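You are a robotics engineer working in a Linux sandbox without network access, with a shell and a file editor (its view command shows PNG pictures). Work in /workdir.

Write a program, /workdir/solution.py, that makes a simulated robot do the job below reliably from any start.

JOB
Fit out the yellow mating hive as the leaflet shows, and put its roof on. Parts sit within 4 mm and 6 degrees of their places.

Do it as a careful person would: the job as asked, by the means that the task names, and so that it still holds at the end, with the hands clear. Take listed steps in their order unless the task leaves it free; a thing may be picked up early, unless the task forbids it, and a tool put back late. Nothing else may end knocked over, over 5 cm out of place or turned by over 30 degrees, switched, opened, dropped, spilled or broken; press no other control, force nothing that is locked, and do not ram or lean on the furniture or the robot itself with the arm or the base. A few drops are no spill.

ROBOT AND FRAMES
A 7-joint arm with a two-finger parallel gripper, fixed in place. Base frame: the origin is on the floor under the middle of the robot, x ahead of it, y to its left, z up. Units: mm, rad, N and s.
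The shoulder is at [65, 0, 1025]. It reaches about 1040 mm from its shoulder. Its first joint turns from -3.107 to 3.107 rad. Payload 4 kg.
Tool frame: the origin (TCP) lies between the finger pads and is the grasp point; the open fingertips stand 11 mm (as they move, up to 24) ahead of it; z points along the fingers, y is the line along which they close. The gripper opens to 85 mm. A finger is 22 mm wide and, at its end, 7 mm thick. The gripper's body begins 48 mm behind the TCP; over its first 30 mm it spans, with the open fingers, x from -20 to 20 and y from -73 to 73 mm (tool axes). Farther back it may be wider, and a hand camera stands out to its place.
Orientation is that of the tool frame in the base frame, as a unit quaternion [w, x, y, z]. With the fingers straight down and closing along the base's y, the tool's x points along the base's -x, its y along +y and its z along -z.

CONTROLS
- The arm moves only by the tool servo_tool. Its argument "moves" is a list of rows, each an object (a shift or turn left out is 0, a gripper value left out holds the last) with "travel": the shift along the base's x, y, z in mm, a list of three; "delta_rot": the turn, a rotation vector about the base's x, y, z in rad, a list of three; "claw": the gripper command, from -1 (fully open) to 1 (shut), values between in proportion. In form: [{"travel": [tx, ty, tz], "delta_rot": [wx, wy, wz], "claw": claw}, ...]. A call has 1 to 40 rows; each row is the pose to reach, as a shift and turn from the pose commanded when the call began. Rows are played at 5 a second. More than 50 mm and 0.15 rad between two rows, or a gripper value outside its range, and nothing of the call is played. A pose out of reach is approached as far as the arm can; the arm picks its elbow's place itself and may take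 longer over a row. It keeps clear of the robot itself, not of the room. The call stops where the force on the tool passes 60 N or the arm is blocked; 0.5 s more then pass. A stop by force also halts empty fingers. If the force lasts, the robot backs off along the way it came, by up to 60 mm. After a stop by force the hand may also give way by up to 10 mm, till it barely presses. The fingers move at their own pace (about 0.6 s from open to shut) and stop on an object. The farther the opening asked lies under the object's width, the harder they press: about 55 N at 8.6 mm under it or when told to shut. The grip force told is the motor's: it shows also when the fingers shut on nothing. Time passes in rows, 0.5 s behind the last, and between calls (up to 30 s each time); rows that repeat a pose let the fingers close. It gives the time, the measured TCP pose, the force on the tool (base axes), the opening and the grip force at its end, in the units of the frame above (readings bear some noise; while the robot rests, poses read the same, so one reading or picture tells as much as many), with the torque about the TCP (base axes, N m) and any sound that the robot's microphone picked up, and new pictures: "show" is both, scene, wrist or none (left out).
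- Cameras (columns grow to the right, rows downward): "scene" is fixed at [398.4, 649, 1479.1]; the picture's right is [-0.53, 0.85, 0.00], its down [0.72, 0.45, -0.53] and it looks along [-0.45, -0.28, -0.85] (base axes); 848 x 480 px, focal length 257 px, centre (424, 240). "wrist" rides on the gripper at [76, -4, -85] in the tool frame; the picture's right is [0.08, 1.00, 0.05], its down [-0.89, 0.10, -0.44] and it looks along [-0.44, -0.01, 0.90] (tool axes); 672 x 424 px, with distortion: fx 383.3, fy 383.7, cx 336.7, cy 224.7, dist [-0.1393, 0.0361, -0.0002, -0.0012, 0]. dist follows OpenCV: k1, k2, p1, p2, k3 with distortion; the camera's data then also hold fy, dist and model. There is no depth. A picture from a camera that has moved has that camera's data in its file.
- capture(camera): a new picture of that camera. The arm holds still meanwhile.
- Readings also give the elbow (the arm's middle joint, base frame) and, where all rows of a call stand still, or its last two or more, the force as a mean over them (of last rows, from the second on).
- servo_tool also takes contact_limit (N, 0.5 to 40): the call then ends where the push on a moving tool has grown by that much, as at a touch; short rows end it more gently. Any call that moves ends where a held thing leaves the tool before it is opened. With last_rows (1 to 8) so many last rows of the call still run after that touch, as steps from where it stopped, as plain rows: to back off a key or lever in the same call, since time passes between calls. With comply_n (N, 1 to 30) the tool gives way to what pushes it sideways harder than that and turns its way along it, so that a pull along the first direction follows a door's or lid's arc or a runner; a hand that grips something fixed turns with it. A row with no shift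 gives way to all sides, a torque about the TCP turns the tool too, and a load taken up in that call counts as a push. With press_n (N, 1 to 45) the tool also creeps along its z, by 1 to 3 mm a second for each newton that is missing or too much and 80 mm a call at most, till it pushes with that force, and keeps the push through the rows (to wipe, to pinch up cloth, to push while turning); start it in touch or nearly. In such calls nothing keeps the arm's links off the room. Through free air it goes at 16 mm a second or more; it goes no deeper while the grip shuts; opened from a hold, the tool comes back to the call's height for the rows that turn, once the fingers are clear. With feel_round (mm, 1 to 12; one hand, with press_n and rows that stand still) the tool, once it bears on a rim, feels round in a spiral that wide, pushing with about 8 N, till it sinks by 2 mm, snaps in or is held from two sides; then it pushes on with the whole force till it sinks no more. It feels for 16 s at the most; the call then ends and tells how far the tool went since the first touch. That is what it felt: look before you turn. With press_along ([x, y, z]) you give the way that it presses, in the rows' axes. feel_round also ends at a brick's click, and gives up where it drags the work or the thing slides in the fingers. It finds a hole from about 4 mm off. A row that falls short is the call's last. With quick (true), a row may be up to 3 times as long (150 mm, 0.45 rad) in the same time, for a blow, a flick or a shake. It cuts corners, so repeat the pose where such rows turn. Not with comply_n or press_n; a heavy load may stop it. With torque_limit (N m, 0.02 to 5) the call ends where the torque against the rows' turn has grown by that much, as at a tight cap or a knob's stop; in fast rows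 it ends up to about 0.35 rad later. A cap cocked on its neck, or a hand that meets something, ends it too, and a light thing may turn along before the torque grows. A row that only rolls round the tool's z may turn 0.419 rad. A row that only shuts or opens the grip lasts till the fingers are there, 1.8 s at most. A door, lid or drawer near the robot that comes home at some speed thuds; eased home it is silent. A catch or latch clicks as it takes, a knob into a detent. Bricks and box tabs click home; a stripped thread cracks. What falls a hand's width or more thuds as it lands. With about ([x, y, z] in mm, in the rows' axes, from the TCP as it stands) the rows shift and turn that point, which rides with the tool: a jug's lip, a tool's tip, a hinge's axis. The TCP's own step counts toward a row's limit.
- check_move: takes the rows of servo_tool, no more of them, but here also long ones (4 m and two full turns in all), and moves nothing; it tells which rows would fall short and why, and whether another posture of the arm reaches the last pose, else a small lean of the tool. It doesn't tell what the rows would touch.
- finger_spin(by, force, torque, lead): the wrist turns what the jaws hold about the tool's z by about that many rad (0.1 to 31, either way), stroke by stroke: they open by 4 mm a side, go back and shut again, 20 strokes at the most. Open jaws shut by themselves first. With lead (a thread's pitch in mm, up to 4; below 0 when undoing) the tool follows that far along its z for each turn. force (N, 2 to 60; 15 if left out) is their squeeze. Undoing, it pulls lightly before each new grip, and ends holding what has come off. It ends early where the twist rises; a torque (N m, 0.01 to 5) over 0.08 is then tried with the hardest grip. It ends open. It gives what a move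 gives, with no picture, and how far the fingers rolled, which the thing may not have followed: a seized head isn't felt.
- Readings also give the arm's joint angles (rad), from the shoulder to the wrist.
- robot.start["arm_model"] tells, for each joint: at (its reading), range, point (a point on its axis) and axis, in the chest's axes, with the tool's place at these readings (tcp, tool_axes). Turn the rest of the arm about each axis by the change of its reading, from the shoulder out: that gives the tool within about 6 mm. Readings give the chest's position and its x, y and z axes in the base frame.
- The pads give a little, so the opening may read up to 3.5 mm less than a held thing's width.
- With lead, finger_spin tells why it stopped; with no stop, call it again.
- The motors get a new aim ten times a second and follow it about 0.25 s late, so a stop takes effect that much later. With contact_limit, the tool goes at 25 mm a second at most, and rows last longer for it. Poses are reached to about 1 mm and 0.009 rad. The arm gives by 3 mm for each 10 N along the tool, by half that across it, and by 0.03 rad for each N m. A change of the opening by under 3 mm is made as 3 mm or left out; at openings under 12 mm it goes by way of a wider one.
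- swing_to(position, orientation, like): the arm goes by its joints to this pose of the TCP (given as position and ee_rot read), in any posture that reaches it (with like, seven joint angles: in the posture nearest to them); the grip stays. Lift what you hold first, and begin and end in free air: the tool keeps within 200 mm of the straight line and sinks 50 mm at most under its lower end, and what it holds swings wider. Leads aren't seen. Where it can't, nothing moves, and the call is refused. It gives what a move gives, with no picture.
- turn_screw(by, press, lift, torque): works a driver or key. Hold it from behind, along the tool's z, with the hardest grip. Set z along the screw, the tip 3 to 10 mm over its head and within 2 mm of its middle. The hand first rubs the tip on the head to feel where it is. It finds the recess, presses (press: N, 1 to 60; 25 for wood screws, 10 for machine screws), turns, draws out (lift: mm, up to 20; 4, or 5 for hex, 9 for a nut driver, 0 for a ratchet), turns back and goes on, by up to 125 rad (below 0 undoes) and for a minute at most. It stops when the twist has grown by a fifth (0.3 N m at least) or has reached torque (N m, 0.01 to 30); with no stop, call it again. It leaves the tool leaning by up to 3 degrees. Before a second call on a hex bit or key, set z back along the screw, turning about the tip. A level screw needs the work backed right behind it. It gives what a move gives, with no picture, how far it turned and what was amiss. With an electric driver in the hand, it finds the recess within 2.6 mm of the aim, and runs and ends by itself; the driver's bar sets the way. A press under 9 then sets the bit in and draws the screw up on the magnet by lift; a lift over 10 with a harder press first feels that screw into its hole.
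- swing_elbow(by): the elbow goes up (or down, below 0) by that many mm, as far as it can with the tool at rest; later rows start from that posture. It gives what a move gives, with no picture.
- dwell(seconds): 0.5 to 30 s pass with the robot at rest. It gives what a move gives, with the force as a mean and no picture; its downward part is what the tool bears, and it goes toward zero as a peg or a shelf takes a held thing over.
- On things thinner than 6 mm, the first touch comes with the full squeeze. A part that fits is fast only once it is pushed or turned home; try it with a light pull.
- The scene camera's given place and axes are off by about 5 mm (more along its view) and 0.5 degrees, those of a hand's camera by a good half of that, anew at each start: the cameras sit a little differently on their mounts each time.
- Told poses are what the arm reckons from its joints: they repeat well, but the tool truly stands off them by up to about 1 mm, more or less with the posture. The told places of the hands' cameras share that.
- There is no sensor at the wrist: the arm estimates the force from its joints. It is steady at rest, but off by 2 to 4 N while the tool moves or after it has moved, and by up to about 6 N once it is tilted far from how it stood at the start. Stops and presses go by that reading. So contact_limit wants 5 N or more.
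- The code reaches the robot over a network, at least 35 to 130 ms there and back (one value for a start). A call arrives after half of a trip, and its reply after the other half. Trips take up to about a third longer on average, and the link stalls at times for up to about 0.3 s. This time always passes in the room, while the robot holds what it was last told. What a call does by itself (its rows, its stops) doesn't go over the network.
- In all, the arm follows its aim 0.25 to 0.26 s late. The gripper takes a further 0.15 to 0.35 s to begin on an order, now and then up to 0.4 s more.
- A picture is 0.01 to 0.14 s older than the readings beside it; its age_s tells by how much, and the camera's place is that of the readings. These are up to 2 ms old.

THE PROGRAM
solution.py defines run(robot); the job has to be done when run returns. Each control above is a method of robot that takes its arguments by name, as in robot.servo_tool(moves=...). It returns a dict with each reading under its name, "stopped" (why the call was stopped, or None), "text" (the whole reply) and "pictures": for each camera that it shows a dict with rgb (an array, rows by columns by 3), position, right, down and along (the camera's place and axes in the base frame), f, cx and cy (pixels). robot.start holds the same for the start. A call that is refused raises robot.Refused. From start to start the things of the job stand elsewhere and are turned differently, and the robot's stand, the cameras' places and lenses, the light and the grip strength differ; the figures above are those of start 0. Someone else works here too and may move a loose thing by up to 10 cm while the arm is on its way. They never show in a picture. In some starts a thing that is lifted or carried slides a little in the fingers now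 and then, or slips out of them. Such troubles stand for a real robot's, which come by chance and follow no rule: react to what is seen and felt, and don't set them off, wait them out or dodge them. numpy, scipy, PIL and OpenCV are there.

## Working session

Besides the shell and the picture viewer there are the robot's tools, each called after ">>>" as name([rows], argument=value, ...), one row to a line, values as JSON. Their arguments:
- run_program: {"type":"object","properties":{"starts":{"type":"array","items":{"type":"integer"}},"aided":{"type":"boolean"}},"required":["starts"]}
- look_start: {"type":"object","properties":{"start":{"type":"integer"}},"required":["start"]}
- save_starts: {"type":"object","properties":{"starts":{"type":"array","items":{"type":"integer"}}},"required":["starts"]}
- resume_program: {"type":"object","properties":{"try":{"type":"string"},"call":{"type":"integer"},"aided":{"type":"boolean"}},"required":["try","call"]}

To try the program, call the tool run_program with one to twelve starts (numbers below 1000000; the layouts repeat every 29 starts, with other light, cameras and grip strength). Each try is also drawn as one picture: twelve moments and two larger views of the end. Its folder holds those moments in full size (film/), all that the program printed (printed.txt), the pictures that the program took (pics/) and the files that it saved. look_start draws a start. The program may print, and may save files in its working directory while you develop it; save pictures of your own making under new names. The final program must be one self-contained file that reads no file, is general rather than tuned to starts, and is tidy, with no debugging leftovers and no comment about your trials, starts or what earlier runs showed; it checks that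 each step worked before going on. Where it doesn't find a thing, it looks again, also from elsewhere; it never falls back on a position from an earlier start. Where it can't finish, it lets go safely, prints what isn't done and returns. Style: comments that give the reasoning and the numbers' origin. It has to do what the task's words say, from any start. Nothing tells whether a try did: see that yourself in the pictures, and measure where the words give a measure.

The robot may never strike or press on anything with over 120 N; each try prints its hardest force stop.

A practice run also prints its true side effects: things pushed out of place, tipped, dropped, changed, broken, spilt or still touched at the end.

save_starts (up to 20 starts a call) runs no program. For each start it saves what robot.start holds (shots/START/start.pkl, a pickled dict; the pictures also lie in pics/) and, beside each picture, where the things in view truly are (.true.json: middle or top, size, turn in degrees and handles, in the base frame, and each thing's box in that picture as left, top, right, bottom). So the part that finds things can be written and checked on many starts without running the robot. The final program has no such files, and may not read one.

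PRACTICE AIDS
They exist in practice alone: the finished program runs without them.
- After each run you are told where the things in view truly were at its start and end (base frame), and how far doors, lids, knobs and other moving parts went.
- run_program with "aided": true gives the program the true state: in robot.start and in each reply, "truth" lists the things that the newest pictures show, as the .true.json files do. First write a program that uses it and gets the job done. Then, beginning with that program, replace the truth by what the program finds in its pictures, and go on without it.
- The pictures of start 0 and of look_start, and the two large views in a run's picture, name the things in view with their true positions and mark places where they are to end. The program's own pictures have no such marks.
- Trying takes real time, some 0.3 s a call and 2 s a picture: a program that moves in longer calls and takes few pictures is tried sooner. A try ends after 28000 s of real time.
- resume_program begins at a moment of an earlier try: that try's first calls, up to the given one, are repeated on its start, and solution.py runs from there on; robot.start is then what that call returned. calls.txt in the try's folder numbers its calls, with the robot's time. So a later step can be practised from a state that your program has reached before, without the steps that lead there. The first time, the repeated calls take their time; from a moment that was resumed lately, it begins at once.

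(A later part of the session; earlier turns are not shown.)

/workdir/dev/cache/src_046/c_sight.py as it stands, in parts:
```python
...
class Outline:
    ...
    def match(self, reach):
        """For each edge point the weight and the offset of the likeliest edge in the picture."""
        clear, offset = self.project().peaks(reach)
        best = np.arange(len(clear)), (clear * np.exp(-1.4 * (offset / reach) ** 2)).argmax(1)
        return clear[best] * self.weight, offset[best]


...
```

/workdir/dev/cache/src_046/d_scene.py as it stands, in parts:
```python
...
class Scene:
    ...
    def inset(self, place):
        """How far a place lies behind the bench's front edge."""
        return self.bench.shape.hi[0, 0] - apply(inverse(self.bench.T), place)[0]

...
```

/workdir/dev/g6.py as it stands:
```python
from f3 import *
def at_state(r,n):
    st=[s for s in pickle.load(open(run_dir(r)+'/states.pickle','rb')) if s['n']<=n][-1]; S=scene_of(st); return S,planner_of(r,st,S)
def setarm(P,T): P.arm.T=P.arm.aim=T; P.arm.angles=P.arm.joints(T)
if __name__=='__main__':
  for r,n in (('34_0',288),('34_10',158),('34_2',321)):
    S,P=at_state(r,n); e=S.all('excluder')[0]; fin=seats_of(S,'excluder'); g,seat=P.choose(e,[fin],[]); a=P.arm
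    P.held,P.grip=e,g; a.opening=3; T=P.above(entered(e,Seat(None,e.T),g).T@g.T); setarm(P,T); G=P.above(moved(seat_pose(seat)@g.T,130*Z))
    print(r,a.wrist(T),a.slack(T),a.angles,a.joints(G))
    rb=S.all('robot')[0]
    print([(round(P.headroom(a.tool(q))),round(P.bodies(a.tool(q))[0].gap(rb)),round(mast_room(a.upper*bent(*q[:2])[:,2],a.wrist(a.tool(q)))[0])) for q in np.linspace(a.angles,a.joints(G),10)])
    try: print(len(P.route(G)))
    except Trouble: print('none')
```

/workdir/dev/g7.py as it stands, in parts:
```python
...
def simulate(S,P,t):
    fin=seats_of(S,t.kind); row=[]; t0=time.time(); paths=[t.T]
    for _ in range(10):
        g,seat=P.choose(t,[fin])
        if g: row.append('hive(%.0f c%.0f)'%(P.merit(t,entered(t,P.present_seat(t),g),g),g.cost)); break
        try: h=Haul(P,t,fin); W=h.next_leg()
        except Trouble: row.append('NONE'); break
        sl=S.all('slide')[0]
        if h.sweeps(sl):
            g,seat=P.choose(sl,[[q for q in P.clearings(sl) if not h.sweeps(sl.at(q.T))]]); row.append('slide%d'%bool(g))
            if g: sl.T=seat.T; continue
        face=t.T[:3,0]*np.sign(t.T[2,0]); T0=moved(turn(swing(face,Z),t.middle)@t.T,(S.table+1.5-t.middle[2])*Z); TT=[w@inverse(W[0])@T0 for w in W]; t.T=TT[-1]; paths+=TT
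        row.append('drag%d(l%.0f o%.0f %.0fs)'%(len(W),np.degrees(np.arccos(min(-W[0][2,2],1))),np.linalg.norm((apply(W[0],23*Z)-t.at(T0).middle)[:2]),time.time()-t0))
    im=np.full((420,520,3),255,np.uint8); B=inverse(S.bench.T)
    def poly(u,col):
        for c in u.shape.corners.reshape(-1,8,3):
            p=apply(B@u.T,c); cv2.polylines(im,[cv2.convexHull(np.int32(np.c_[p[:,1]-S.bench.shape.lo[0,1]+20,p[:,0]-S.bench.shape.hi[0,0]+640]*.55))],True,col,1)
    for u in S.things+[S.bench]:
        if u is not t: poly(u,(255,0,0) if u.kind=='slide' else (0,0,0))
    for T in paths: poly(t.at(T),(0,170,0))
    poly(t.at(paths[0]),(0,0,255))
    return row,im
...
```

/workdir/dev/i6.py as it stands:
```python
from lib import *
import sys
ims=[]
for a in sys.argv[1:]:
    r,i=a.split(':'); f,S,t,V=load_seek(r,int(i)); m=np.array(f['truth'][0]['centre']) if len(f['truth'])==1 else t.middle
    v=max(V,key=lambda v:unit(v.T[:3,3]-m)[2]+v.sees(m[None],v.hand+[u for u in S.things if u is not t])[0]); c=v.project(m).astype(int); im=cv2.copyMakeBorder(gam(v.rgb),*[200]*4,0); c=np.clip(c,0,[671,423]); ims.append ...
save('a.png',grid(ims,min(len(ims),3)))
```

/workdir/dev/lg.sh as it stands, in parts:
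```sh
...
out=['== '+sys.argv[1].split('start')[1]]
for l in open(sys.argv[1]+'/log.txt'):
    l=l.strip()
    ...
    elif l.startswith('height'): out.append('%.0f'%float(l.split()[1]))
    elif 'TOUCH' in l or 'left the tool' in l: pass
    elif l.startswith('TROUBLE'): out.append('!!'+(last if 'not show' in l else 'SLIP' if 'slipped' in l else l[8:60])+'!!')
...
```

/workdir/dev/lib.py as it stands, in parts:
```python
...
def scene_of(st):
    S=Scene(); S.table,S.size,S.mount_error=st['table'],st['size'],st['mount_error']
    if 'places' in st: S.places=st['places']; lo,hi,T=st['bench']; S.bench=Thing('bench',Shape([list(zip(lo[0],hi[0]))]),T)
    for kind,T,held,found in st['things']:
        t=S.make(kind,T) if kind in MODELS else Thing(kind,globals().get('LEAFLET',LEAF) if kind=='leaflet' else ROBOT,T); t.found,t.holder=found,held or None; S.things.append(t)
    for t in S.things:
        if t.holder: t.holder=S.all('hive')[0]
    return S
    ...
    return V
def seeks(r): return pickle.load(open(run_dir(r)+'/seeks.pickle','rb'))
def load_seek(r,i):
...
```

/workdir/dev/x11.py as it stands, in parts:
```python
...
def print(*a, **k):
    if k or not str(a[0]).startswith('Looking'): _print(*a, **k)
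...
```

```bash
cd /workdir/dev; ./lg.sh 046
```

```text
== 0 <#1  2: blocked (arm near the robot's body)> |ex >h -0 |fe >h 0 |fr >h 4 |fr >h DROP hunt0(.07 o39 T1 e1 T0) >h -0 |fr >h -0 |sl >N DROP <#228heard: thud, thud> hunt1(.00 o0 T75 e736 T90) hunt2(.00 o0 T75 e736 T90) hunt3(.00 o0 T75 e736 T90) hunt4(.00 o0 T75 e736 T90) hunt5(.00 o0 T75 e736 T90) hunt6(.00 o0 T75 e736 T90) update(slide True 0.31 moved 517) !!fit46 slide r.inspect 0.16(66) 0.09(61) ERR 726.8,122.9,740.7/38.0!! !!fit47 slide r.inspect 0.09(59) 0.09(62) ERR 726.8,122.7,740.6/38.0!! !!the slide was not found!! update(slide False 0.14 moved 0) hunt7(.00 o0 T90 e741 T90) hunt8(.00 o0 T90 e866 T90) hunt9(.00 o0 T90 e741 T90) hunt10(.00 o0 T90 e741 T90) hunt11(.00 o0 T90 e815 T90) hunt12(.00 o0 T90 e884 T90) !!fit48 slide r.inspect 0.08(66) 0.08(61) ERR 726.9,122.8,740.6/38.0!! !!fit49 slide r.inspect 0.14(58) 0.07(61) ERR 726.8,122.7,740.7/38.0!! !!the slide was not found!! update(slide True 0.31 moved 649) hunt13(.00 o0 T76 e735 T90) hunt14(.00 o0 T76 e735 T90) hunt15(.00 o0 T76 e735 T90) hunt16(.00 o0 T76 e735 T90) hunt17(.00 o0 T76 e735 T90) hunt18(.00 o0 T76 e735 T90
== 10 |ex >h 0 |fe >h 0 |fr >h 4 |fr >h -0 |fr >h DROP hunt0(.06 o48 T137 e0 T137) >N(23+14) -1 >h 0 |sl >b DROP hunt1(.17 o34 T81 e1 T81) >b 17 0 >h DROP hunt2(.23 o76 T75 e2 T76) >b 1 >h -1 |cr >h DROP hunt3( o9 T0 e1 T0) >h -0 |ro >h -1 END real 1274 cpu 169 calls 547
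== 11 |ex >h 1 |fe >h DROP hunt0(.15 o30 T85 e1 T84) >h -0 |fr >h 5 |fr >h -0 |fr >h DROP hunt1(.11 o13 T89 e1 T89) >N(67+25) 0 >h -0 |sl >N DROP hunt2(.11 o47 T90 e2 T90) >N -0 >b DROP <#362heard: thud, thud, thud> hunt3(.00 o0 T0 e771 T90) hunt4(.00 o0 T0 e771 T90) hunt5(.00 o0 T0 e771 T90) hunt6(.00 o0 T0 e771 T90) hunt7(.00 o0 T0 e771 T90) hunt8(.00 o0 T0 e771 T90) update(slide False 0.11 moved 0) hunt9(.00 o0 T0 e771 T90) hunt10(.00 o0 T0 e771 T90) hunt11(.00 o0 T0 e771 T90) hunt12(.00 o0 T0 e771 T90) hunt13(.00 o0 T0 e771 T90) hunt14(.00 o0 T0 e771 T90) !!fit57 slide r.inspect 0.05(60) 0.03(61) ERR -183.2,606.4,770.7/-25.4!! !!fit58 slide r.inspect 0.08(59) 0.07(59) ERR -183.3,606.4,770.7/-25.4!! !!the slide was not found!! update(slide False 0.04 moved 0) hunt15(.00 o0 T0 e771 T90) hunt16(.00 o0 T0 e771 T90) hunt17(.00 o0 T0 e771 T90) hunt18(.00 o0 T0 e771 T90) hunt19(.00 o0 T0 e771 T90) hunt20(.00 o0 T0 e771 T90) hunt21(.00 o0 T0 e771 T90) hunt22(.00 o0 T0 e771 T90) hunt23(.00 o0 T0 e771 T90) hunt24(.00 o0 T0 e771 T90) hunt25(.00 o0 T0 e771 T90) hunt26(.00 o0 T0 e771 T90) !!f
== 2 |ex >h 1 >h 4 |fe >h 7 |fr >h 6 |fr >h -0 |fr >h DROP hunt0(.03 o13 T3 e2 T2) hunt1(.03 o0 T3 e2 T2) >h 0 |sl >b DROP hunt2(.12 o52 T93 e1 T92) >N 4 >h DROP <#345heard: thud> hunt3(.00 o0 T90 e745 T76) hunt4(.00 o0 T90 e837 T76) hunt5(.00 o0 T90 e745 T76) hunt6(.00 o0 T90 e745 T76) hunt7(.00 o0 T90 e745 T76) hunt8(.00 o0 T90 e839 T76) update(slide False 0.04 moved 0) hunt9(.00 o0 T90 e745 T76) hunt10(.00 o0 T90 e837 T76) hunt11(.00 o0 T90 e745 T76) hunt12(.00 o0 T90 e745 T76) hunt13(.00 o0 T90 e745 T76) hunt14(.00 o0 T90 e839 T76) !!fit59 slide r.inspect 0.05(76) 0.02(80) ERR 215.7,669.8,745.2/-44.6!! !!fit60 slide r.inspect 0.04(67) 0.05(81) ERR 215.7,670.0,745.2/-44.6!! !!the slide was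 not found!! update(slide False 0.06 moved 0) hunt15(.00 o0 T90 e745 T76) hunt16(.00 o0 T90 e837 T76) hunt17(.00 o0 T90 e745 T76) hunt18(.00 o0 T90 e745 T76) hunt19(.00 o0 T90 e745 T76) hunt20(.00 o0 T90 e839 T76) hunt21(.00 o0 T90 e745 T76) hunt22(.00 o0 T90 e837 T76) hunt23(.00 o0 T90 e745 T76) hunt24(.00 o0 T90 e745 T76) hunt25(.00 o0 T90 e745 T76) hunt26(.00 o0 T90 e839 T76) !!fit61 slide r.i
== 4 |ex >h 4 |fe >h 0 |fr >h DROP hunt0(.07 o8 T0 e0 T0) >h 4 |fr >h -2 |fr >h -2 |sl >b DROP hunt1(.04 o47 T90 e0 T90) DRAG hunt2(.06 o44 T90 e1 T90) DRAG hunt3(.05 o45 T90 e0 T90) DRAG hunt4(.06 o44 T90 e0 T90) DRAG hunt5(.00 o0 T89 e79 T90) hunt6(.00 o0 T89 e187 T90) hunt7(.00 o0 T89 e174 T90) hunt8(.00 o0 T89 e89 T90) hunt9(.05 o165 T90 e0 T90) hunt10(.03 o0 T90 e0 T90) DRAG hunt11(.00 o0 T90 e53 T90) hunt12(.07 o213 T90 e0 T90) hunt13(.04 o0 T89 e0 T90) DRAG hunt14(.00 o0 T89 e73 T90) hunt15(.00 o0 T89 e189 T90) hunt16(.04 o106 T90 e0 T90) hunt17(.04 o0 T90 e0 T90) DRAG hunt18(.06 o45 T90 e0 T90) DRAG hunt19(.05 o45 T90 e0 T90) DRAG hunt20(.04 o45 T90 e0 T90) DRAG hunt21(.00 o0 T90 e70 T90) hunt22(.00 o0 T90 e195 T90) hunt23(.05 o133 T90 e0 T90) hunt24(.05 o0 T89 e0 T90) DRAG hunt25(.00 o0 T89 e74 T90) hunt26(.00 o0 T89 e187 T90) hunt27(.00 o0 T89 e174 T90) hunt28(.00 o0 T89 e89 T90) hunt29(.06 o165 T90 e0 T90) hunt30(.04 o0 T90 e0 T90) DRAG hunt31(.05 o45 T89 e0 T90) DRAG hunt32(.00 o0 T89 e70 T90) hunt33(.06 o226 T90 e0 T90) hunt34(.06 o1 T89 e1 T90) DRAG hunt35(.00 o0 T90 e7
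== 6 |ex >h -0 |fe >h DROP hunt0(.13 o136 T90 e0 T90 crown board) hunt1(.19 o0 T90 e0 T90 crown board) >N -0 >h 1 |fr >h 5 |fr >h -1 |fr >h DROP hunt2(.06 o65 T48 e0 T48) >N(1+28) !!the fingers shut to 20.9 mm on the frame!! >N(-2+29) !!the fingers shut to 20.9 mm on the frame!! hunt3(.08 o0 T48 e1 T48) >N(2+-13) -0 >h -1 |sl >N(37+52) DROP hunt4(.19 o46 T75 e1 T76) >N -0 >b DROP hunt5(.17 o18 T75 e1 T76) >b 0 >h(80+44) 1 |cr >h 0 |ro >h !!fit88 roof r.take 0.83(399) 0.77(280) 0.05(227) ERR 61.8,17.5,0.1/0.8!! update(roof True 0.87 moved 90) >h -1 END real 1769 cpu 276 calls 682
== 7 |ex >h 0 |fe >h !!fit9 feeder r.take 0.67(236) 0.78(261) 0.15(288) ERR -47.2,41.3,0.9/0.1!! update(feeder True 0.74 moved 66) >h !!SLIP!! hunt0(.18 o1 T0 e1 T0) >h 0 |fr >h 4 |fr >h -2 |fr >h DROP hunt1(.04 o20 T88 e0 T88) >N(67+21) -1 >h !!SLIP!! hunt2(.16 o66 T87 e0 T88) >N(67+35) !!SLIP!! hunt3(.14 o98 T89 e1 T88) hunt4(.18 o0 T88 e1 T88) hunt5(.16 o0 T88 e1 T88) >N(59+26) -1 >h !!SLIP!! hunt6(.17 o74 T88 e0 T88) >N(67+36) !!SLIP!! hunt7(.13 o102 T89 e1 T88) hunt8(.18 o0 T88 e1 T88) >N(50+35) -1 >h hold(-1,0,-5|-0) -1 |sl >b DROP hunt9(.18 o105 T76 e1 T76) hunt10(.18 o0 T76 e2 T76) >b 0 >h DROP hunt11(.17 o141 T90 e1 T90) hunt12(.21 o0 T90 e2 T90) >b 22 21 21 21 21 21 21 21 21 21 21 22 21 22 20 22 22 22 !!the slide stops 22 mm above its place!! 1 hunt13(.21 o0 T90 e1 T90) >b 18 20 20 20 20 20 20 20 20 20 20 20 20 20 18 18 20 20 !!the slide stops 20 mm above its place!! 5 >b !!SLIP!! hunt14(.12 o206 T76 e1 T76) hunt15(.25 o0 T76 e1 T76) !!the slide can be neither gripped nor dragged to a be!! !!the slide can be neither gripped nor dragged to a be!! hunt16(.22 o0 T75 e1 T76) !!
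== 9 |ex >h 0 |fe >h 0 |fr >h(119+43) DROP hunt0(.10 o31 T89 e1 T90) >h(119+42) 3 |fr >N(26+19) -1 >h hold(0,1,-3|0) -4 |fr >h -0 |sl >N DROP hunt1(.17 o29 T76 e1 T76) DRAG hunt2(.17 o24 T76 e1 T76) DRAG hunt3(.16 o25 T76 e1 T76) DRAG hunt4(.17 o14 T76 e1 T76) DRAG hunt5(.17 o24 T76 e1 T76) DRAG hunt6(.16 o2 T75 e3 T76) >b -0 >h DROP hunt7(.14 o54 T67 e0 T67) >b -0 >h hold(1,-0,-0|-2) hold(-0,0,1|2) -0 |cr >h DROP hunt8( o55 T1 e1 T0) >h -1 |ro >h -1 END real 1740 cpu 271 calls 660
```

```bash
cd /workdir/dev; export OMP_NUM_THREADS=1; sed -i 's/\[:1100\]/[:700]/' lg.sh; python i6.py 46_4:1 46_7:15 46_9:1; cat > i9.py <<'E'
from g6 import *
import re
for d in sorted(glob.glob('/workdir/runs/0[34]*_start*')):
    if not os.path.exists(d+'/seeks.pickle'): continue
    r=d.split('/')[-1][1:].replace('start',''); k=None; pend=None; out=[]
    for l in open(d+'/log.txt'):
        if l.startswith('TAKE '): k=l.split()[1]
        m=re.match(r'   #(\d+) t(\d+) (\w+) \[(.*?)\]',l)
        if m: p=np.array(m[4].split(),float)
        if k=='slide' and ('left the tool' in l or l.startswith('DROPPED')): pend=p,'nF'[l[0]=='D']
        if pend and l.startswith('  hunt'):
            f=seeks(r)[int(l.split()[0][4:])]
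            if 'places' in f and f['truth']:
                S=scene_of(f); c=np.array(f['truth'][0]['centre']); out.append('%s h%.0f i%.0f>%s'%(pend[1],pend[0][2]-S.table,S.inset(pend[0]),'FLOOR' if c[2]<100 else '%.0f o%.0f'%(S.inset(c),np.linalg.norm((c-pend[0])[:2]))))
            pend=None
    if out: print(r,*out,sep=' | ')
E
python i9.py
```

```text
35_74 | n h220 i497>690 o197
35_78 | n h248 i410>469 o85
35_79 | n h163 i280>269 o25
37_87 | n h204 i135>170 o73
37_90 | n h198 i67>FLOOR
38_104 | n h208 i131>329 o201
38_94 | n h177 i136>133 o82
40_109 | n h221 i257>283 o28 | n h164 i280>252 o44
41_1 | F h223 i162>116 o157
41_111 | F h158 i160>207 o48
41_12 | F h163 i123>199 o129
41_15 | F h163 i272>327 o56
41_3 | F h229 i144>120 o48
41_8 | F h164 i182>261 o96
46_0 | F h167 i59>FLOOR
46_10 | F h164 i83>88 o35 | F h221 i165>235 o102
46_11 | F h165 i212>179 o184 | F h220 i210>FLOOR
46_2 | F h165 i32>102 o70 | F h160 i-4>FLOOR
46_4 | F h183 i273>221 o55
46_6 | F h163 i320>307 o27 | F h163 i162>168 o11
46_7 | F h178 i134>191 o99 | F h219 i223>349 o186 | n h214 i246>434 o207
46_9 | F h160 i314>236 o134 | F h219 i116>154 o104
```

View /workdir/v/a.png

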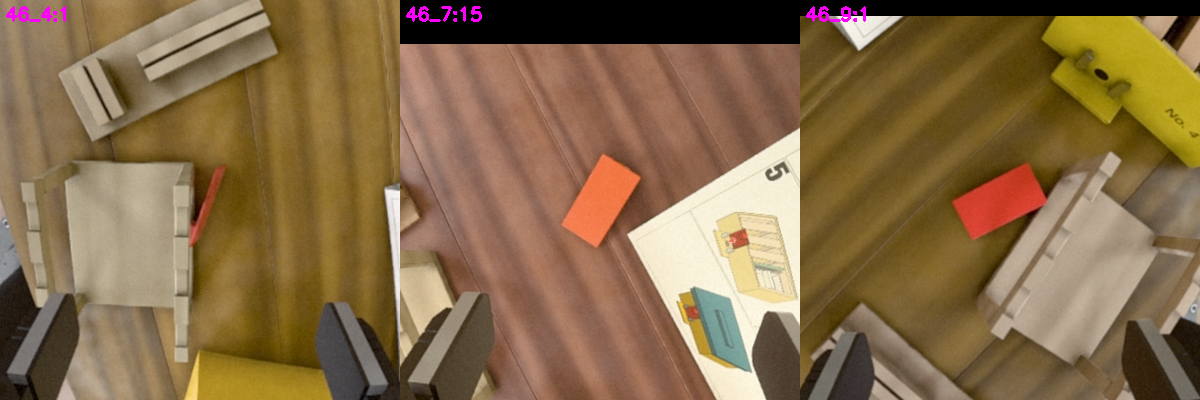

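```bash
cd /workdir && wc -l src/*.py && cat build.sh && cat src/a_head.py && cat src/f_plan.py
```

```text
    88 src/a_head.py
   197 src/b_shapes.py
   289 src/c_sight.py
   380 src/d_scene.py
   203 src/e_arm.py
   460 src/f_plan.py
   377 src/g_job.py
  1994 total
#!/bin/sh
cd /workdir
if [ "$1" = clean ]; then cat src/*.py > solution.py; else cat src/*.py dev/wrap.py $1 > solution.py; fi
python -c "import ast;ast.parse(open('/workdir/solution.py').read())"
"""Fits out the mating hive in the leaflet's order: queen excluder, feeder, three frames,
entrance slide, crown board, roof.

Every thing is known as a union of boxes, and is located by fitting the edges of that shape to
the pictures. The same fits calibrate the cameras. Grips are chosen by checking candidates
against a model of the arm and the hand. Units are mm, rad, N and s; a pose is a 4 x 4 matrix.
"""
import contextlib
import copy
import functools
import heapq
import itertools
from collections import namedtuple

import cv2
import numpy as np
from scipy.spatial.transform import Rotation

X, Y, Z = np.eye(3)


# ------------------------------------------------------------------------------------ poses

def unit(v):
    return v / np.maximum(np.linalg.norm(v, axis=-1, keepdims=True), 1e-9)


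def wrap(angle):
    return (angle + np.pi) % (2 * np.pi) - np.pi


def pose(place=(0, 0, 0), axes=np.eye(3)):
    T = np.eye(4)
    T[:3, :3], T[:3, 3] = axes, place
    return T


def turn(vector, about=(0, 0, 0)):
    """The pose that turns by a rotation vector about a point."""
    R = cv2.Rodrigues(np.asarray(vector, float))[0]
    return pose(about - R @ about, R)


def swing(a, b):
    """The least rotation vector that takes the direction a to the direction b."""
    return unit(np.cross(a, b)) * np.arccos(np.clip(unit(a) @ unit(b), -1, 1))


def inverse(T):
    return pose(-T[:3, :3].T @ T[:3, 3], T[:3, :3].T)


def apply(T, points):
    return np.asarray(points, float) @ T[:3, :3].T + T[:3, 3]


def difference(A, B):
    """Shift and rotation vector, in base axes, that lead from pose A to pose B."""
    return B[:3, 3] - A[:3, 3], Rotation.from_matrix(B[:3, :3] @ A[:3, :3].T).as_rotvec()


def moved(T, shift=(0, 0, 0), rotation=(0, 0, 0)):
    return pose(T[:3, 3] + shift, turn(rotation)[:3, :3] @ T[:3, :3])


def waypoints(A, B, count):
    """Evenly spaced poses that lead from A to B."""
    shift, rotation = difference(A, B)
    return [moved(A, share * shift, share * rotation) for share in np.arange(1, count + 1) / count]


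def standing(place, yaw):
    return moved(pose(place), rotation=yaw * Z)


def yaw_of(T):
    return np.arctan2(T[1, 0], T[0, 0])


def level(angle):
    return np.array([np.cos(angle), np.sin(angle), 0])


def square(axes):
    """The nearest true rotation."""
    U, _, V = np.linalg.svd(axes)
    return U @ V



# --------------------------------------------------------------------------------- planning

BACK_OFF = 45       # the fingers come in and draw back along their axis by this much
HOVER = 25          # the air under a part where its free travel begins and ends
SPARE = (24, 16, 10, 6, 3.5)      # the fingers come in wider than a part by as much of this as there is room for
BRINK = 19          # a part that juts over the bench's edge keeps its middle this far inside
STRADDLE, PINCH = 44, 12      # the openings with which the fingertips drag the excluder, and other parts
LEANS = sorted(np.arange(-6, 7) * 0.15, key=abs)      # how the hand may lean for that

# Where a part is taken from above: the closing axis, the width and top of what is gripped, how
# far down the fingers may reach, and the places along it.
HANDLES = {'excluder': (X, 3, 97, 26, (0, -15, 15, -30, 30)), 'feeder': (Y, 12, 92, 22, (0,)),
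           'frame': (X, 22, 88, 11, (0, -15, 15, -30, 30)), 'crown board': (Y, 18, 19, 12.3, (0, -20, 20)),
           'roof': (Y, 22, 53, 16, (0, -20, 20))}

# A grip: the tool's pose in the part's frame, the width held, what speaks against it, and whether
# the pads lie flat on the part; one that is not firm only serves to lay the part down elsewhere.
# A scoop is the pose by which the grip is tilted and shifted while the fingers go round the part.
Grip = namedtuple('Grip', 'T width cost firm scoop', defaults=(True, None))
# Where a part goes: the thing that takes it (or none) and its pose in that thing's frame (or the
# base's); the length of the way in; the height under which it is past every edge that could catch
# it; its play along its x and y; the height from which it has to sink in by itself; and the shift
# that frees it before it can be lifted.
Seat = namedtuple('Seat', 'holder T depth home play drop aside', defaults=(0, 6, (0, 0), 0, 0 * Z))
# Turns, either way, with which a part can be set down on its way to being righted. The roof stands
# on a wall and its eaves; the crown board is let go as low as the hand can get, and settles flat.
TOPPLED = {'frame': [np.pi / 2 * Y], 'feeder': [np.pi / 2 * X, np.pi / 2 * Y],
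           'crown board': [0.45 * X, 0.3 * Y], 'roof': [1.483 * X, 1.483 * Y]}


def grips_of(kind, size):
    def both_ways(axis, width, tip, lean, cost, skew=(0, 0, 0)):
        ahead = turn(lean * axis)[:3, :3] @ -Z
        place = tip - tip_ahead(size * width) * ahead
        return [Grip(turn(skew, tip) @ pose(place, np.column_stack([np.cross(s * axis, ahead), s * axis, ahead])),
                     size * width, cost + 100 * np.linalg.norm(skew), not any(skew)) for s in SIDES]

    grips = []
    if kind == 'slide':
        # By the knob, with the pads 1.5 mm off the plate: only this grip clears the hive.
        for lean in np.radians((-22, -15, -10, -5, 0, 10, 20, 30, 40, 50, 60, 75, 90, 110, 130)):
            off = 1.5 * size + 1.5 + PAD * abs(np.cos(lean)) + 19 * max(-lean, 0)
            grips += both_ways(X, 16, size * (75 - 7 * np.cos(lean)) * Z - off * Y, lean,
                               max(10 * (lean - 0.2), 60 * (0.2 - lean)))
        # By its edges from behind, when it lies on the knob; in a far or tight spot also askew.
        # Tilted sideways, the higher finger has to come first, or the plate tips away under it.
        for lean in -np.radians(np.arange(15, 130, 10)):
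            ahead = turn(lean * X)[:3, :3] @ -Z
            for height in (70, 54, 38):
                grips += both_ways(X, 44, size * height * Z + (height / 10 + 1) * ahead, lean, (70 - height) / 2)
            for s in SIDES if lean < -1 else ():
                grips += both_ways(X, 51, size * (76 * Z + 9.7 * ahead) - 3 * s * X, lean, 20, 0.2 * s * Z)
                for height in (70, 60, 50):
                    grips += both_ways(X, 51, size * height * Z + 6 * ahead, lean, (70 - height) / 2, 0.25 * s * Y)
        return grips
    axis, width, top, depth, places = HANDLES[kind]
    for lean, place in itertools.product(np.radians(np.arange(-42, 43, 7)), places):
        sunk = size * depth - PAD * abs(np.sin(lean))
        tip = (size * top - sunk) * Z + (place + np.tan(lean) * sunk / 2) * np.cross(Z, axis)
        grips += both_ways(axis, width, tip, lean, 60 * abs(lean) + abs(place))
    return grips


def scoops_of(part):
    """Grips on an edge of a plate that stands off the bench or juts over it, for where a level hand
    has no room. The hand points downward; its lower pad passes 2.5 mm under the edge and tips it up."""
    lo, hi = part.shape.lo[0], part.shape.hi[0]
    normal, *axes = np.eye(3)[np.argsort(hi - lo)]
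    tilts = (-0.7, -0.35, 0.35, 0.7) if part.kind in ('excluder', 'crown board') else ()
    for tilt, axis, end, place, s in itertools.product(tilts, axes, SIDES, (0, -0.27, 0.27), SIDES):
        ahead, along = end * axis, np.cross(normal, end * axis)
        edge = (lo + hi) / 2 + (hi - lo) * (place * along - ahead / 2)
        T = pose(edge + (16 - tip_ahead(0)) * ahead, np.column_stack([s * along, s * normal, ahead]))
        scoop = turn(tilt * along, edge) @ pose(np.sign(tilt) * (SPARE[0] / 2 - 2.5) * normal)
        yield Grip(T, (hi - lo) @ normal, 60 + 40 * abs(tilt) + 55 * abs(place), scoop=scoop)


def on_tiptoe(opening, lean):
    """The tool's pose with its fingertips on the origin."""
    return DOWNWARD @ turn(lean * Y) @ pose((PAD * np.sign(lean), 0, -tip_ahead(opening)))


def entered(part, seat, grip):
    """The seat of a part as a grip meets it. A scoop meets it as if its far edge were sunk into
    the bench, and then shifts until that edge is where it really lies."""
    if grip.scoop is None:
        return seat
    sunk = part.at(seat.T @ grip.scoop)
    far_edge = part.shape.corners[sunk.heights.argmin()]
    return seat._replace(T=sunk.T, aside=apply(seat.T, far_edge) - apply(sunk.T, far_edge))


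def seat_pose(seat):
    return seat.holder.T @ seat.T if seat.holder else seat.T


def misfit(part, seats):
    """How far a part is from the nearest of its seats, as a share of the 4 mm and 6 degrees that
    are allowed. The heights of all its corners count too, as they tell of an edge that is caught."""
    def share(seated):
        angle = np.linalg.norm(difference(seated.T, part.T)[1])
        return max(np.linalg.norm(part.middle - seated.middle) / 4, np.degrees(angle) / 6,
                   abs(part.heights - seated.heights).max() / 4.5)

    return min(share(part.at(seat_pose(seat))) for seat in seats)


class Planner:
    """Chooses grips, viewpoints and routes that are in reach and touch nothing."""

    def __init__(self, arm, scene, mount):
        self.arm, self.scene, self.mount = arm, scene, mount
        self.held = self.grip = None      # the part in the fingers, and how they hold it
        self.tried = []                   # the grips that have been used, each with its part
        self.tallest = RIM                # the height that is kept clear of, whatever has been seen

    def hand(self, T, opening, pads=True):
        return Thing('hand', hand_shape(round(opening, 1), tuple(self.mount[:3, 3]), pads), T)

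    def room(self, body, part):
        """The least distance from a body to any thing other than the part."""
        return min(body.gap(thing) for thing in self.scene.things if thing is not part)

    def opening(self, part, T, width):
        """How wide the fingers can stand round a part, and the room that is left then."""
        for extra in SPARE:
            room = self.room(self.hand(T, width + extra), part)
            if room > extra / 4:
                break
        return width + extra, room + extra / 2

    def merit(self, part, seat, grip):
        """How well a grip suits a part in a seat and on its way out; -inf if not at all."""
        tool = pose(seat.drop * Z) @ seat_pose(seat) @ grip.T
        if tool[2, 2] > 0.1 or seat.aside[2] < 0 or seat.holder and not grip.firm:
            return -np.inf
        poses = moved(tool, seat.aside + (seat.depth - seat.drop + HOVER) * Z), tool @ pose(-BACK_OFF * Z), tool
        slack, air = 40, self.hand(tool, grip.width).gap(self.scene.bench)
        for T in poses:
            if air < 1 or (slack := min(slack, self.arm.slack(T))) < 0:
                return -np.inf
        body = min(self.room(self.hand(T, grip.width + 12, pads=False), part) for T in poses)
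        # A skewed grip is the last resort, and may use up the margin that the hand's boxes have.
        if body < (1 if grip.firm else -5) or np.ptp([self.arm.joints(T) for T in poses], axis=0).max() > 1.4:
            return -np.inf
        fingers, seated = min(self.opening(part, tool, grip.width)[1], air), part.at(tool @ inverse(grip.T))
        # Drawn back, the hand has to get past the part on its way down or up.
        if fingers < 1 or any(self.hand(moved(poses[1], up * Z), grip.width + 12).gap(seated) < 3 for up in (14, 30)):
            return -np.inf
        # At the end of its reach the arm cannot lift straight up, so the part may brush past something.
        low, top = poses[0], tool[2, 3] + self.ceiling(part) + 15 - seated.heights.min()
        if self.arm.slack(moved(low, (top - low[2, 3]) * Z)) < 0 and any(
                self.room(part.at(T @ inverse(grip.T)), part) < -1 for T in self.arm.plumb_line(low, low[2, 3], top)):
            return -np.inf
        cost = grip.cost + 30 * (1 + tool[2, 2]) + 0.02 * np.linalg.norm(seated.middle - part.middle)
        return 8 * np.sqrt(slack) + 3 * min(body, 12) + 4 * min(fingers, 10) - cost

    def hindrance(self, part, aside=0 * Z):
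        """How deep a part would cut into other things if it were shifted aside and then lifted."""
        way = np.vstack([np.linspace(0 * Z, aside, 12), aside + np.arange(4, 130, 4)[:, None] * Z])
        near = [thing for thing in self.scene.things if thing is not part and thing.found and part.gap(thing) < 110]
        gaps = np.reshape([part.at(pose(shift) @ part.T).gap(thing) for shift in way for thing in near], (len(way), -1))
        return (np.minimum(gaps[0], 0) - gaps).max(initial=0)

    def present_seat(self, part):
        """Where a part is now. One that has fallen under something has to come out sideways. It
        is out when it has 12 mm of air to everything."""
        aside = 0 * Z
        if self.hindrance(part) > 3:
            aside = min([aside] + [length * unit(level(azimuth) + slope * Z) for length, azimuth, slope in
                                   itertools.product((12, 25, 50, 90), np.arange(12) * np.pi / 6, (0.05, 0.6, 2))],
                        key=lambda aside: self.hindrance(part, aside) + 0.02 * np.linalg.norm(aside))
        others = [thing for thing in self.scene.things if thing is not part and thing.found]
        for depth in range(0, 130, 5):
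            raised = part.at(moved(part.T, aside + (depth + HOVER - 8) * Z))
            if all(raised.gap(other) > 12 for other in others):
                break
        return Seat(None, part.T, depth, 10, (0.5, 0.5), 0, aside)

    def makeshift_grips(self, part):
        """Grips from all round on every bar and wall of a part, for when it has fallen. The fingers
        go as deep as adds to their hold and as the rest of the part lets them."""
        pad = np.array(list(itertools.product(np.arange(1 - PAD, PAD, 2), [0], np.arange(-1, -20, -2))))
        for (lo, hi), a in itertools.product(zip(part.shape.lo, part.shape.hi), range(3)):
            (axis, u, v), width = np.roll(np.eye(3), -a, axis=0), hi[a] - lo[a]
            for lean, place, s in itertools.product(np.arange(24) * np.pi / 12, (-0.33, 0, 0.33), SIDES):
                ahead = np.cos(lean) * u + np.sin(lean) * v + 1e-9
                centre = (lo + hi) / 2 + place * (hi - lo) * np.cross(axis, ahead)
                entry = pose(centre + ahead * np.minimum((lo - centre) / ahead, (hi - centre) / ahead).max(),
                             np.column_stack([np.cross(s * axis, ahead), s * axis, ahead]))
                grip, held = None, 35      # in square mm: a corner of the pad will do for these light parts
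                for depth in (-3, 0, 3, 6, 9, 14, 20) if 2.5 < width < WIDEST - 15 else ():
                    T, spots = entry @ pose((depth - tip_ahead(width)) * Z), apply(entry, pad + depth * Z)
< truncated lines 297-315 >
...or s, merit in enumerate(merits))

        @functools.lru_cache(None)
        def resting(stage, s):
            onward = [carried(stage - 1, g)[0] for g in range(len(grips))]
            return max(merit + self.merit(part, stages[stage][s], grip) if merit > -np.inf else merit
                       for merit, grip in zip(onward, grips))

        spare = [grip.T for thing, grip in self.tried if thing is part]
        here, stages, grips = self.present_seat(part), list(filter(None, stages)), []
        for more in grips_of(part.kind, self.scene.size), self.makeshift_grips(part), scoops_of(part):
            grips += more
            resting.cache_clear()
            taking = [self.merit(part, entered(part, here, grip), grip) - 25 * sum(np.allclose(grip.T, T) for T in spare)
                      for grip in grips]
            for stage, seats in enumerate(stages):
                merit, g = max((merit + carried(stage, g)[0] if merit > -np.inf else merit, g)
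                               for g, merit in enumerate(taking))
                if merit > -np.inf:
                    return grips[g], seats[carried(stage, g)[1]]
        return None, None

    def bodies(self, T):
        """The hand at a pose, with what it holds."""
        hand = self.hand(T, round(self.arm.opening))
        return [hand, self.held.at(T @ inverse(self.grip.T))] if self.held else [hand]

    def ceiling(self, part):
        """The top of the tallest loose thing other than the part. Above that height the way stays
        free even if someone moves a thing."""
        tops = [thing.heights.max() for thing in self.scene.things if thing.kind in MODELS and thing is not part]
        return max([self.scene.table + self.tallest] + tops)

    def headroom(self, T):
        return min(body.heights.min() for body in self.bodies(T)) - self.ceiling(self.held)

    def aloft(self, T):
        fixed = [thing for thing in self.scene.things if thing.kind not in MODELS]
        return self.headroom(T) > 8 and all(body.gap(thing) > 0 for body in self.bodies(T) for thing in fixed)

    def above(self, T, air=15):
        return self.arm.drawn_in(moved(T, max(air - self.headroom(T), 0) * Z))

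    def routes(self, goal):
        """Lists of postures that lead to a pose, the best first. Joints that turn evenly may swing a
        part out over the floor, so a part goes along a straight line, in stretches too short to
        gather speed. Failing that, the way is direct, or makes a detour upward and inward."""
        arm = self.arm
        start, end = arm.tool(arm.angles), arm.joints(goal)
        if self.held:
            count = int(max(abs(end - arm.angles).max() / 0.45, np.linalg.norm(difference(start, goal)[0]) / 120)) + 2
            for air in (15, 40, 90):
                stops = []
                for q, T in zip(np.linspace(arm.angles, end, count)[1:-1], waypoints(start, goal, count - 1)):
                    for _ in range(3):
                        q = arm.steered(q, T[:3, 3])
                        T = moved(T, max(air - self.headroom(arm.tool(q)), 0) * Z)
                    stops.append(q)
                if all(arm.mast_room(q) > 5 for q in stops):
                    yield stops + [end]
        yield [end]
        for air, inward in ((55, 0), (95, 40), (145, 80), (145, 0), (205, 140), (205, 0), (295, 0)):
            detour = [self.above(moved(T, -inward * level(arm.bearing(T[:3, 3]))), air) for T in (start, goal)]
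            yield [arm.joints(T, near) for T, near in zip(detour, (arm.angles, end)) if arm.slack(T) > -10] + [end]

    def route(self, goal):
        """Postures that lead to a pose, with the hand aloft all the way."""
        for stops in self.routes(goal):
            if all(self.aloft(self.arm.tool(q)) for a, b in zip([self.arm.angles] + stops, stops)
                   for q in np.linspace(a, b, int(10 * abs(b - a).max()) + 3)[1:]):
                return stops
        raise Trouble('the arm has no free way there')

    def sighting(self, eye, direction, spin):
        """The tool's pose with the camera at eye. The direction shows a little above the
        picture's middle, clear of the fingers."""
        gaze = self.mount[:3, :3] @ unit(np.array([0, -0.13, 1]))
        T = turn(swing(-Z, direction)) @ turn(spin * Z) @ DOWNWARD @ turn(swing(gaze, Z))
        return moved(T, eye - T[:3, :3] @ self.mount[:3, 3])

    def viewpoint(self, thing, wanted):
        """A pose aloft that shows a thing, as nearly as may be from the wanted side."""
        others = [other for other in self.scene.things if other is not thing]
        points = apply(thing.T, thing.shape.points[::7] + thing.shape.out[::7])
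        rated = []
        for pitch, azimuth in itertools.product((0.15, 0.45, 0.75), np.arange(12) * np.pi / 6):
            side = np.cos(pitch) * Z + np.sin(pitch) * level(azimuth)
            # The camera is 110 mm behind the fingertips, and these stay above everything.
            distance = max(150 + thing.shape.radius, (self.ceiling(None) + 150 - thing.middle[2]) / side[2])
            eye = thing.middle + distance * side
            hidden = np.any([other.hides(eye, points) for other in others], axis=0).mean()
            for spin in np.arange(8) * np.pi / 4:
                T = self.sighting(eye, -side, spin)
                if self.arm.slack(T) > 0:
                    way = abs(self.arm.joints(T) - self.arm.angles).max()
                    rated.append((unit(wanted) @ side - 0.5 * hidden - 0.03 * way - 0.2 * T[2, 2], T))
        for _, T in sorted(rated, key=lambda pair: -pair[0]):
            if self.aloft(moved(T, -7 * Z)):
                return T
        raise Trouble(f'no viewpoint of the {thing.kind} is in reach')

    def lookout(self, goal, thing, view):
        """A pose over the bench, and little out of the way to a goal, from which a thing shows past
        the held part."""
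        arm, view, points = self.arm, copy.copy(view), apply(thing.T, thing.shape.points[::9])

        def worth(T):
            view.T = T @ self.mount
            way = sum(np.linalg.norm(difference(T, end)[0]) + 60 * abs(arm.joints(T) - arm.joints(end)).max()
                      for end in (arm.aim, goal))
            return min(view.sees(points, self.bodies(T)).mean(), 0.4) - way / 1500

        turned = [moved(goal, rotation=spin * Z) for spin in np.arange(12) * np.pi / 6]
        poses = [self.above(moved(T, (T[:3, :3] @ (x, s * y, 0)) * (1, 1, 0)), 20)
                 for T, s, x, y in itertools.product(turned, SIDES, (0, -70, 70), (150, 200, 250))]
        for T in sorted(poses, key=worth, reverse=True):
            if arm.slack(T) > -5 and self.aloft(T) and self.scene.inset(T[:3, 3]) > 70:
                return T
        raise Trouble(f'no viewpoint of the {thing.kind} is in reach')

    def clearings(self, part):
        """Seats on the bare bench for a part, in each way that it can rest there and be taken up again."""
        places = [(a + b) / 2 for a, b in itertools.combinations_with_replacement(self.scene.places, 2)]
        rests = [rest for rest, *_ in RESTS[part.kind]] + [turn(s * tip) for tip in TOPPLED.get(part.kind, ()) for s in SIDES]

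        def laid_at(place, yaw=0, rest=rests[0]):
            twin = part.at(turn(yaw * Z) @ rest)
            return moved(twin.T, np.append((place - twin.middle)[:2], self.scene.table - twin.heights.min()))

        def freedom(place):
            far = np.linalg.norm((place - self.arm.shoulder)[:2])     # the hand can lean most at mid reach
            return min(self.room(part.at(laid_at(place)), part), self.scene.inset(place) - 40, 90) - 0.2 * abs(far - 620)

        chosen = []
        for place in sorted(places, key=freedom, reverse=True):
            if len(chosen) < 5 and all(np.linalg.norm(place - other) > 90 for other in chosen):
                chosen.append(place)
        poses = [laid_at(*way) for way in itertools.product(chosen, np.arange(12) * np.pi / 6, rests)]
        return [Seat(None, T) for T in poses if self.room(part.at(T), part) > 15]

    def can_touch(self, part, T, opening):
        return all(self.arm.slack(U) > 0 and self.room(self.hand(U, opening), part) > 1 for U in (T, moved(T, 70 * Z)))

    def way_out(self, part):
        """The tool's poses for dragging a part out of a tight spot, by a short straight way to where it
        can be gripped. The choice varies, as the fingertips may slide off a slope in some directions."""
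        grips = [*grips_of(part.kind, self.scene.size), *self.makeshift_grips(part)]
        column = part.middle + np.arange(120, -60, -1)[:, None] * Z
        top, room = column[part.hides(column[0], column).argmax()], min(self.room(part, part), 0) - 2
        drags = itertools.product((25, 45, 70, 100, 140), (0, -0.6, 0.6), np.arange(12) * np.pi / 6)
        for length, yaw, azimuth in sorted(drags, key=lambda drag: drag[0] * self.scene.random.uniform(1, 3)):
            way = [pose(top), *waypoints(pose(top), standing(top + length * level(azimuth), yaw), length // 10)]
            twins = [part.at(T @ pose(-top) @ part.T) for T in way]
            if self.scene.inset(twins[-1].middle) < 40 or any(self.room(twin, part) < room for twin in twins):
                continue
            if all(any(self.merit(part, Seat(None, twin.T), grip) > 0 for grip in grips) for twin in twins[-2:]):
                for lean, spin in itertools.product(LEANS, np.arange(24) * np.pi / 12):
                    poses = [T @ turn(spin * Z) @ on_tiptoe(PINCH, lean) for T in way]
                    if all(self.can_touch(part, T, PINCH) for T in poses):
                        return poses
        raise Trouble(f'the {part.kind} can be neither gripped nor dragged to a better place')


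class Haul:
    """Plans how the fingertips drag a fallen plate to the bench's front edge, where it can be taken
    by its faces. A cell counts steps inward from the edge, along it, and about the vertical."""
    STEP, TURNS = 18, 24
    # How far off the plate's middle the hand may touch it, how it may lean, and how it may be turned.
    TOUCHES = list(itertools.product((0, -28, 28), LEANS, range(TURNS)))

    def __init__(self, plan, part, seats):
        self.plan, self.part, self.bench = plan, part, plan.scene.bench
        self.grips = [grip for grip in [*scoops_of(part), *plan.makeshift_grips(part)]
                      if any(plan.merit(part, seat, grip) > -np.inf for seat in seats)]
        self.tilt = swing(Z, part.T[:3, 0] * np.sign(part.T[2, 0]))
        self.flat = moved(turn(-self.tilt, part.middle) @ part.T, (plan.scene.table + 1.5 - part.middle[2]) * Z)
        self.start = (plan.scene.inset(part.middle) - BRINK) / self.STEP, 0, 0
        self.footprint = Shape([np.transpose([part.shape.lo[0] - 40 * X, part.shape.hi[0] + 40 * X])])
        self.touch, self.crowding = functools.lru_cache(None)(self.touch), functools.lru_cache(None)(self.crowding)
        self.way = self.cheapest_way()

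    def dragged(self, i, j, k):
        shift = self.bench.T[:3, :2] @ (self.start[0] - i, j) * self.STEP
        return pose(shift) @ turn(2 * np.pi * k / self.TURNS * Z, self.part.middle)

    def touch(self, off, lean, *cell):
        """The tool's pose with the fingertips on the plate in a cell, if that is free and in reach.
        At the edge, a touch off the middle might tip the plate over."""
        T = self.dragged(*cell) @ pose(self.part.middle + off * X) @ on_tiptoe(STRADDLE, lean)
        return T if (cell[0] >= 2 or not off) and self.plan.can_touch(self.part, T, STRADDLE) else None

    def stretches(self, way):
        """For each touch, the tool's poses along a way for as far as it serves."""
        for off, lean, spin in self.TOUCHES:
            poses = (self.touch(off, lean, i, j, (k + spin) % self.TURNS) for i, j, k in way)
            yield list(itertools.takewhile(lambda T: T is not None, poses))

    def gaps(self, cell, things):
        """The air that the plate has in a cell: to the things, and to the bench's two ends."""
        plate = Thing(self.part.kind, self.footprint, self.dragged(*cell) @ self.flat)
        along = apply(inverse(self.bench.T) @ plate.T, plate.shape.corners)[:, 1]
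        return np.array([*map(plate.gap, things), along.min() - self.bench.shape.lo[0, 1],
                         self.bench.shape.hi[0, 1] - along.max()])

    def crowding(self, *cell):
        """By how much the plate lacks 10 mm of air. The slide counts little, as it can be set aside."""
        things = [thing for thing in self.plan.scene.things if thing is not self.part]
        return np.clip(10 - self.gaps(cell, things), 0, [4 if thing.kind == 'slide' else 99 for thing in things] + [99, 99])

    def sweeps(self, thing):
        return any(self.gaps(cell, [thing])[0] < 8 for cell in self.way[2:])

    def offered(self, *cell):
        """Whether the plate can go from a cell into its seat."""
        plate = self.part.at(self.dragged(*cell) @ self.flat)
        seat = Seat(None, plate.T, RIM * (self.plan.room(plate, self.part) < 16))
        return plate.T[:3, 2] @ self.bench.T[:3, 0] > 0.2 and any(
            self.plan.merit(self.part, entered(self.part, seat, grip), grip) > -np.inf for grip in self.grips)

    def cheapest_way(self):
        """Brushing past a thing is dear, and is allowed only if that shifts it by 18 mm at most.
        At the end the plate has to be in reach even if it arrives a little short and askew."""
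        queue, done = [(0, [self.start], np.inf)], set()
        while queue:
            cost, way, allowed = heapq.heappop(queue)
            i, j, k = way[-1]
            if i < 0 < len(way) - 1 or way[-1] in done:
                continue
            crowding = self.crowding(i, j, k % (self.TURNS // 2))
            if any(crowding > allowed) or all(len(poses) < len(way[-2:]) for poses in self.stretches(way[:-3:-1])):
                continue
            if i == 0 and crowding.max() < 5 and self.offered(0.2, j, k - 0.4) and self.offered(0.2, j, k + 0.4):
                return way
            done.add(way[-1])
            for move in itertools.product((-1, 0, 1), repeat=3):
                cell = round(i) + move[0], j + move[1], (k + move[2]) % self.TURNS
                onward = np.linalg.norm(move) * (1 + crowding @ crowding / 8) + move[0]      # the last term steers toward the edge
                heapq.heappush(queue, (cost + onward, way + [cell], np.maximum(crowding + 1, 28)))
        raise Trouble(f'the {self.part.kind} can be neither gripped nor dragged to the edge of the bench')

    def next_leg(self):
        """The tool's poses for as far as one touch serves. A plate that is propped up will slide
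        under the fingers, so it goes only a short way, and not to the edge."""
        way = self.way[:13]
        if np.linalg.norm(self.tilt) > 0.15:
            way = [cell for cell in way[:6] if cell[0] >= min(self.start[0] - 1, 3)]
        return max(self.stretches(way), key=len)
```

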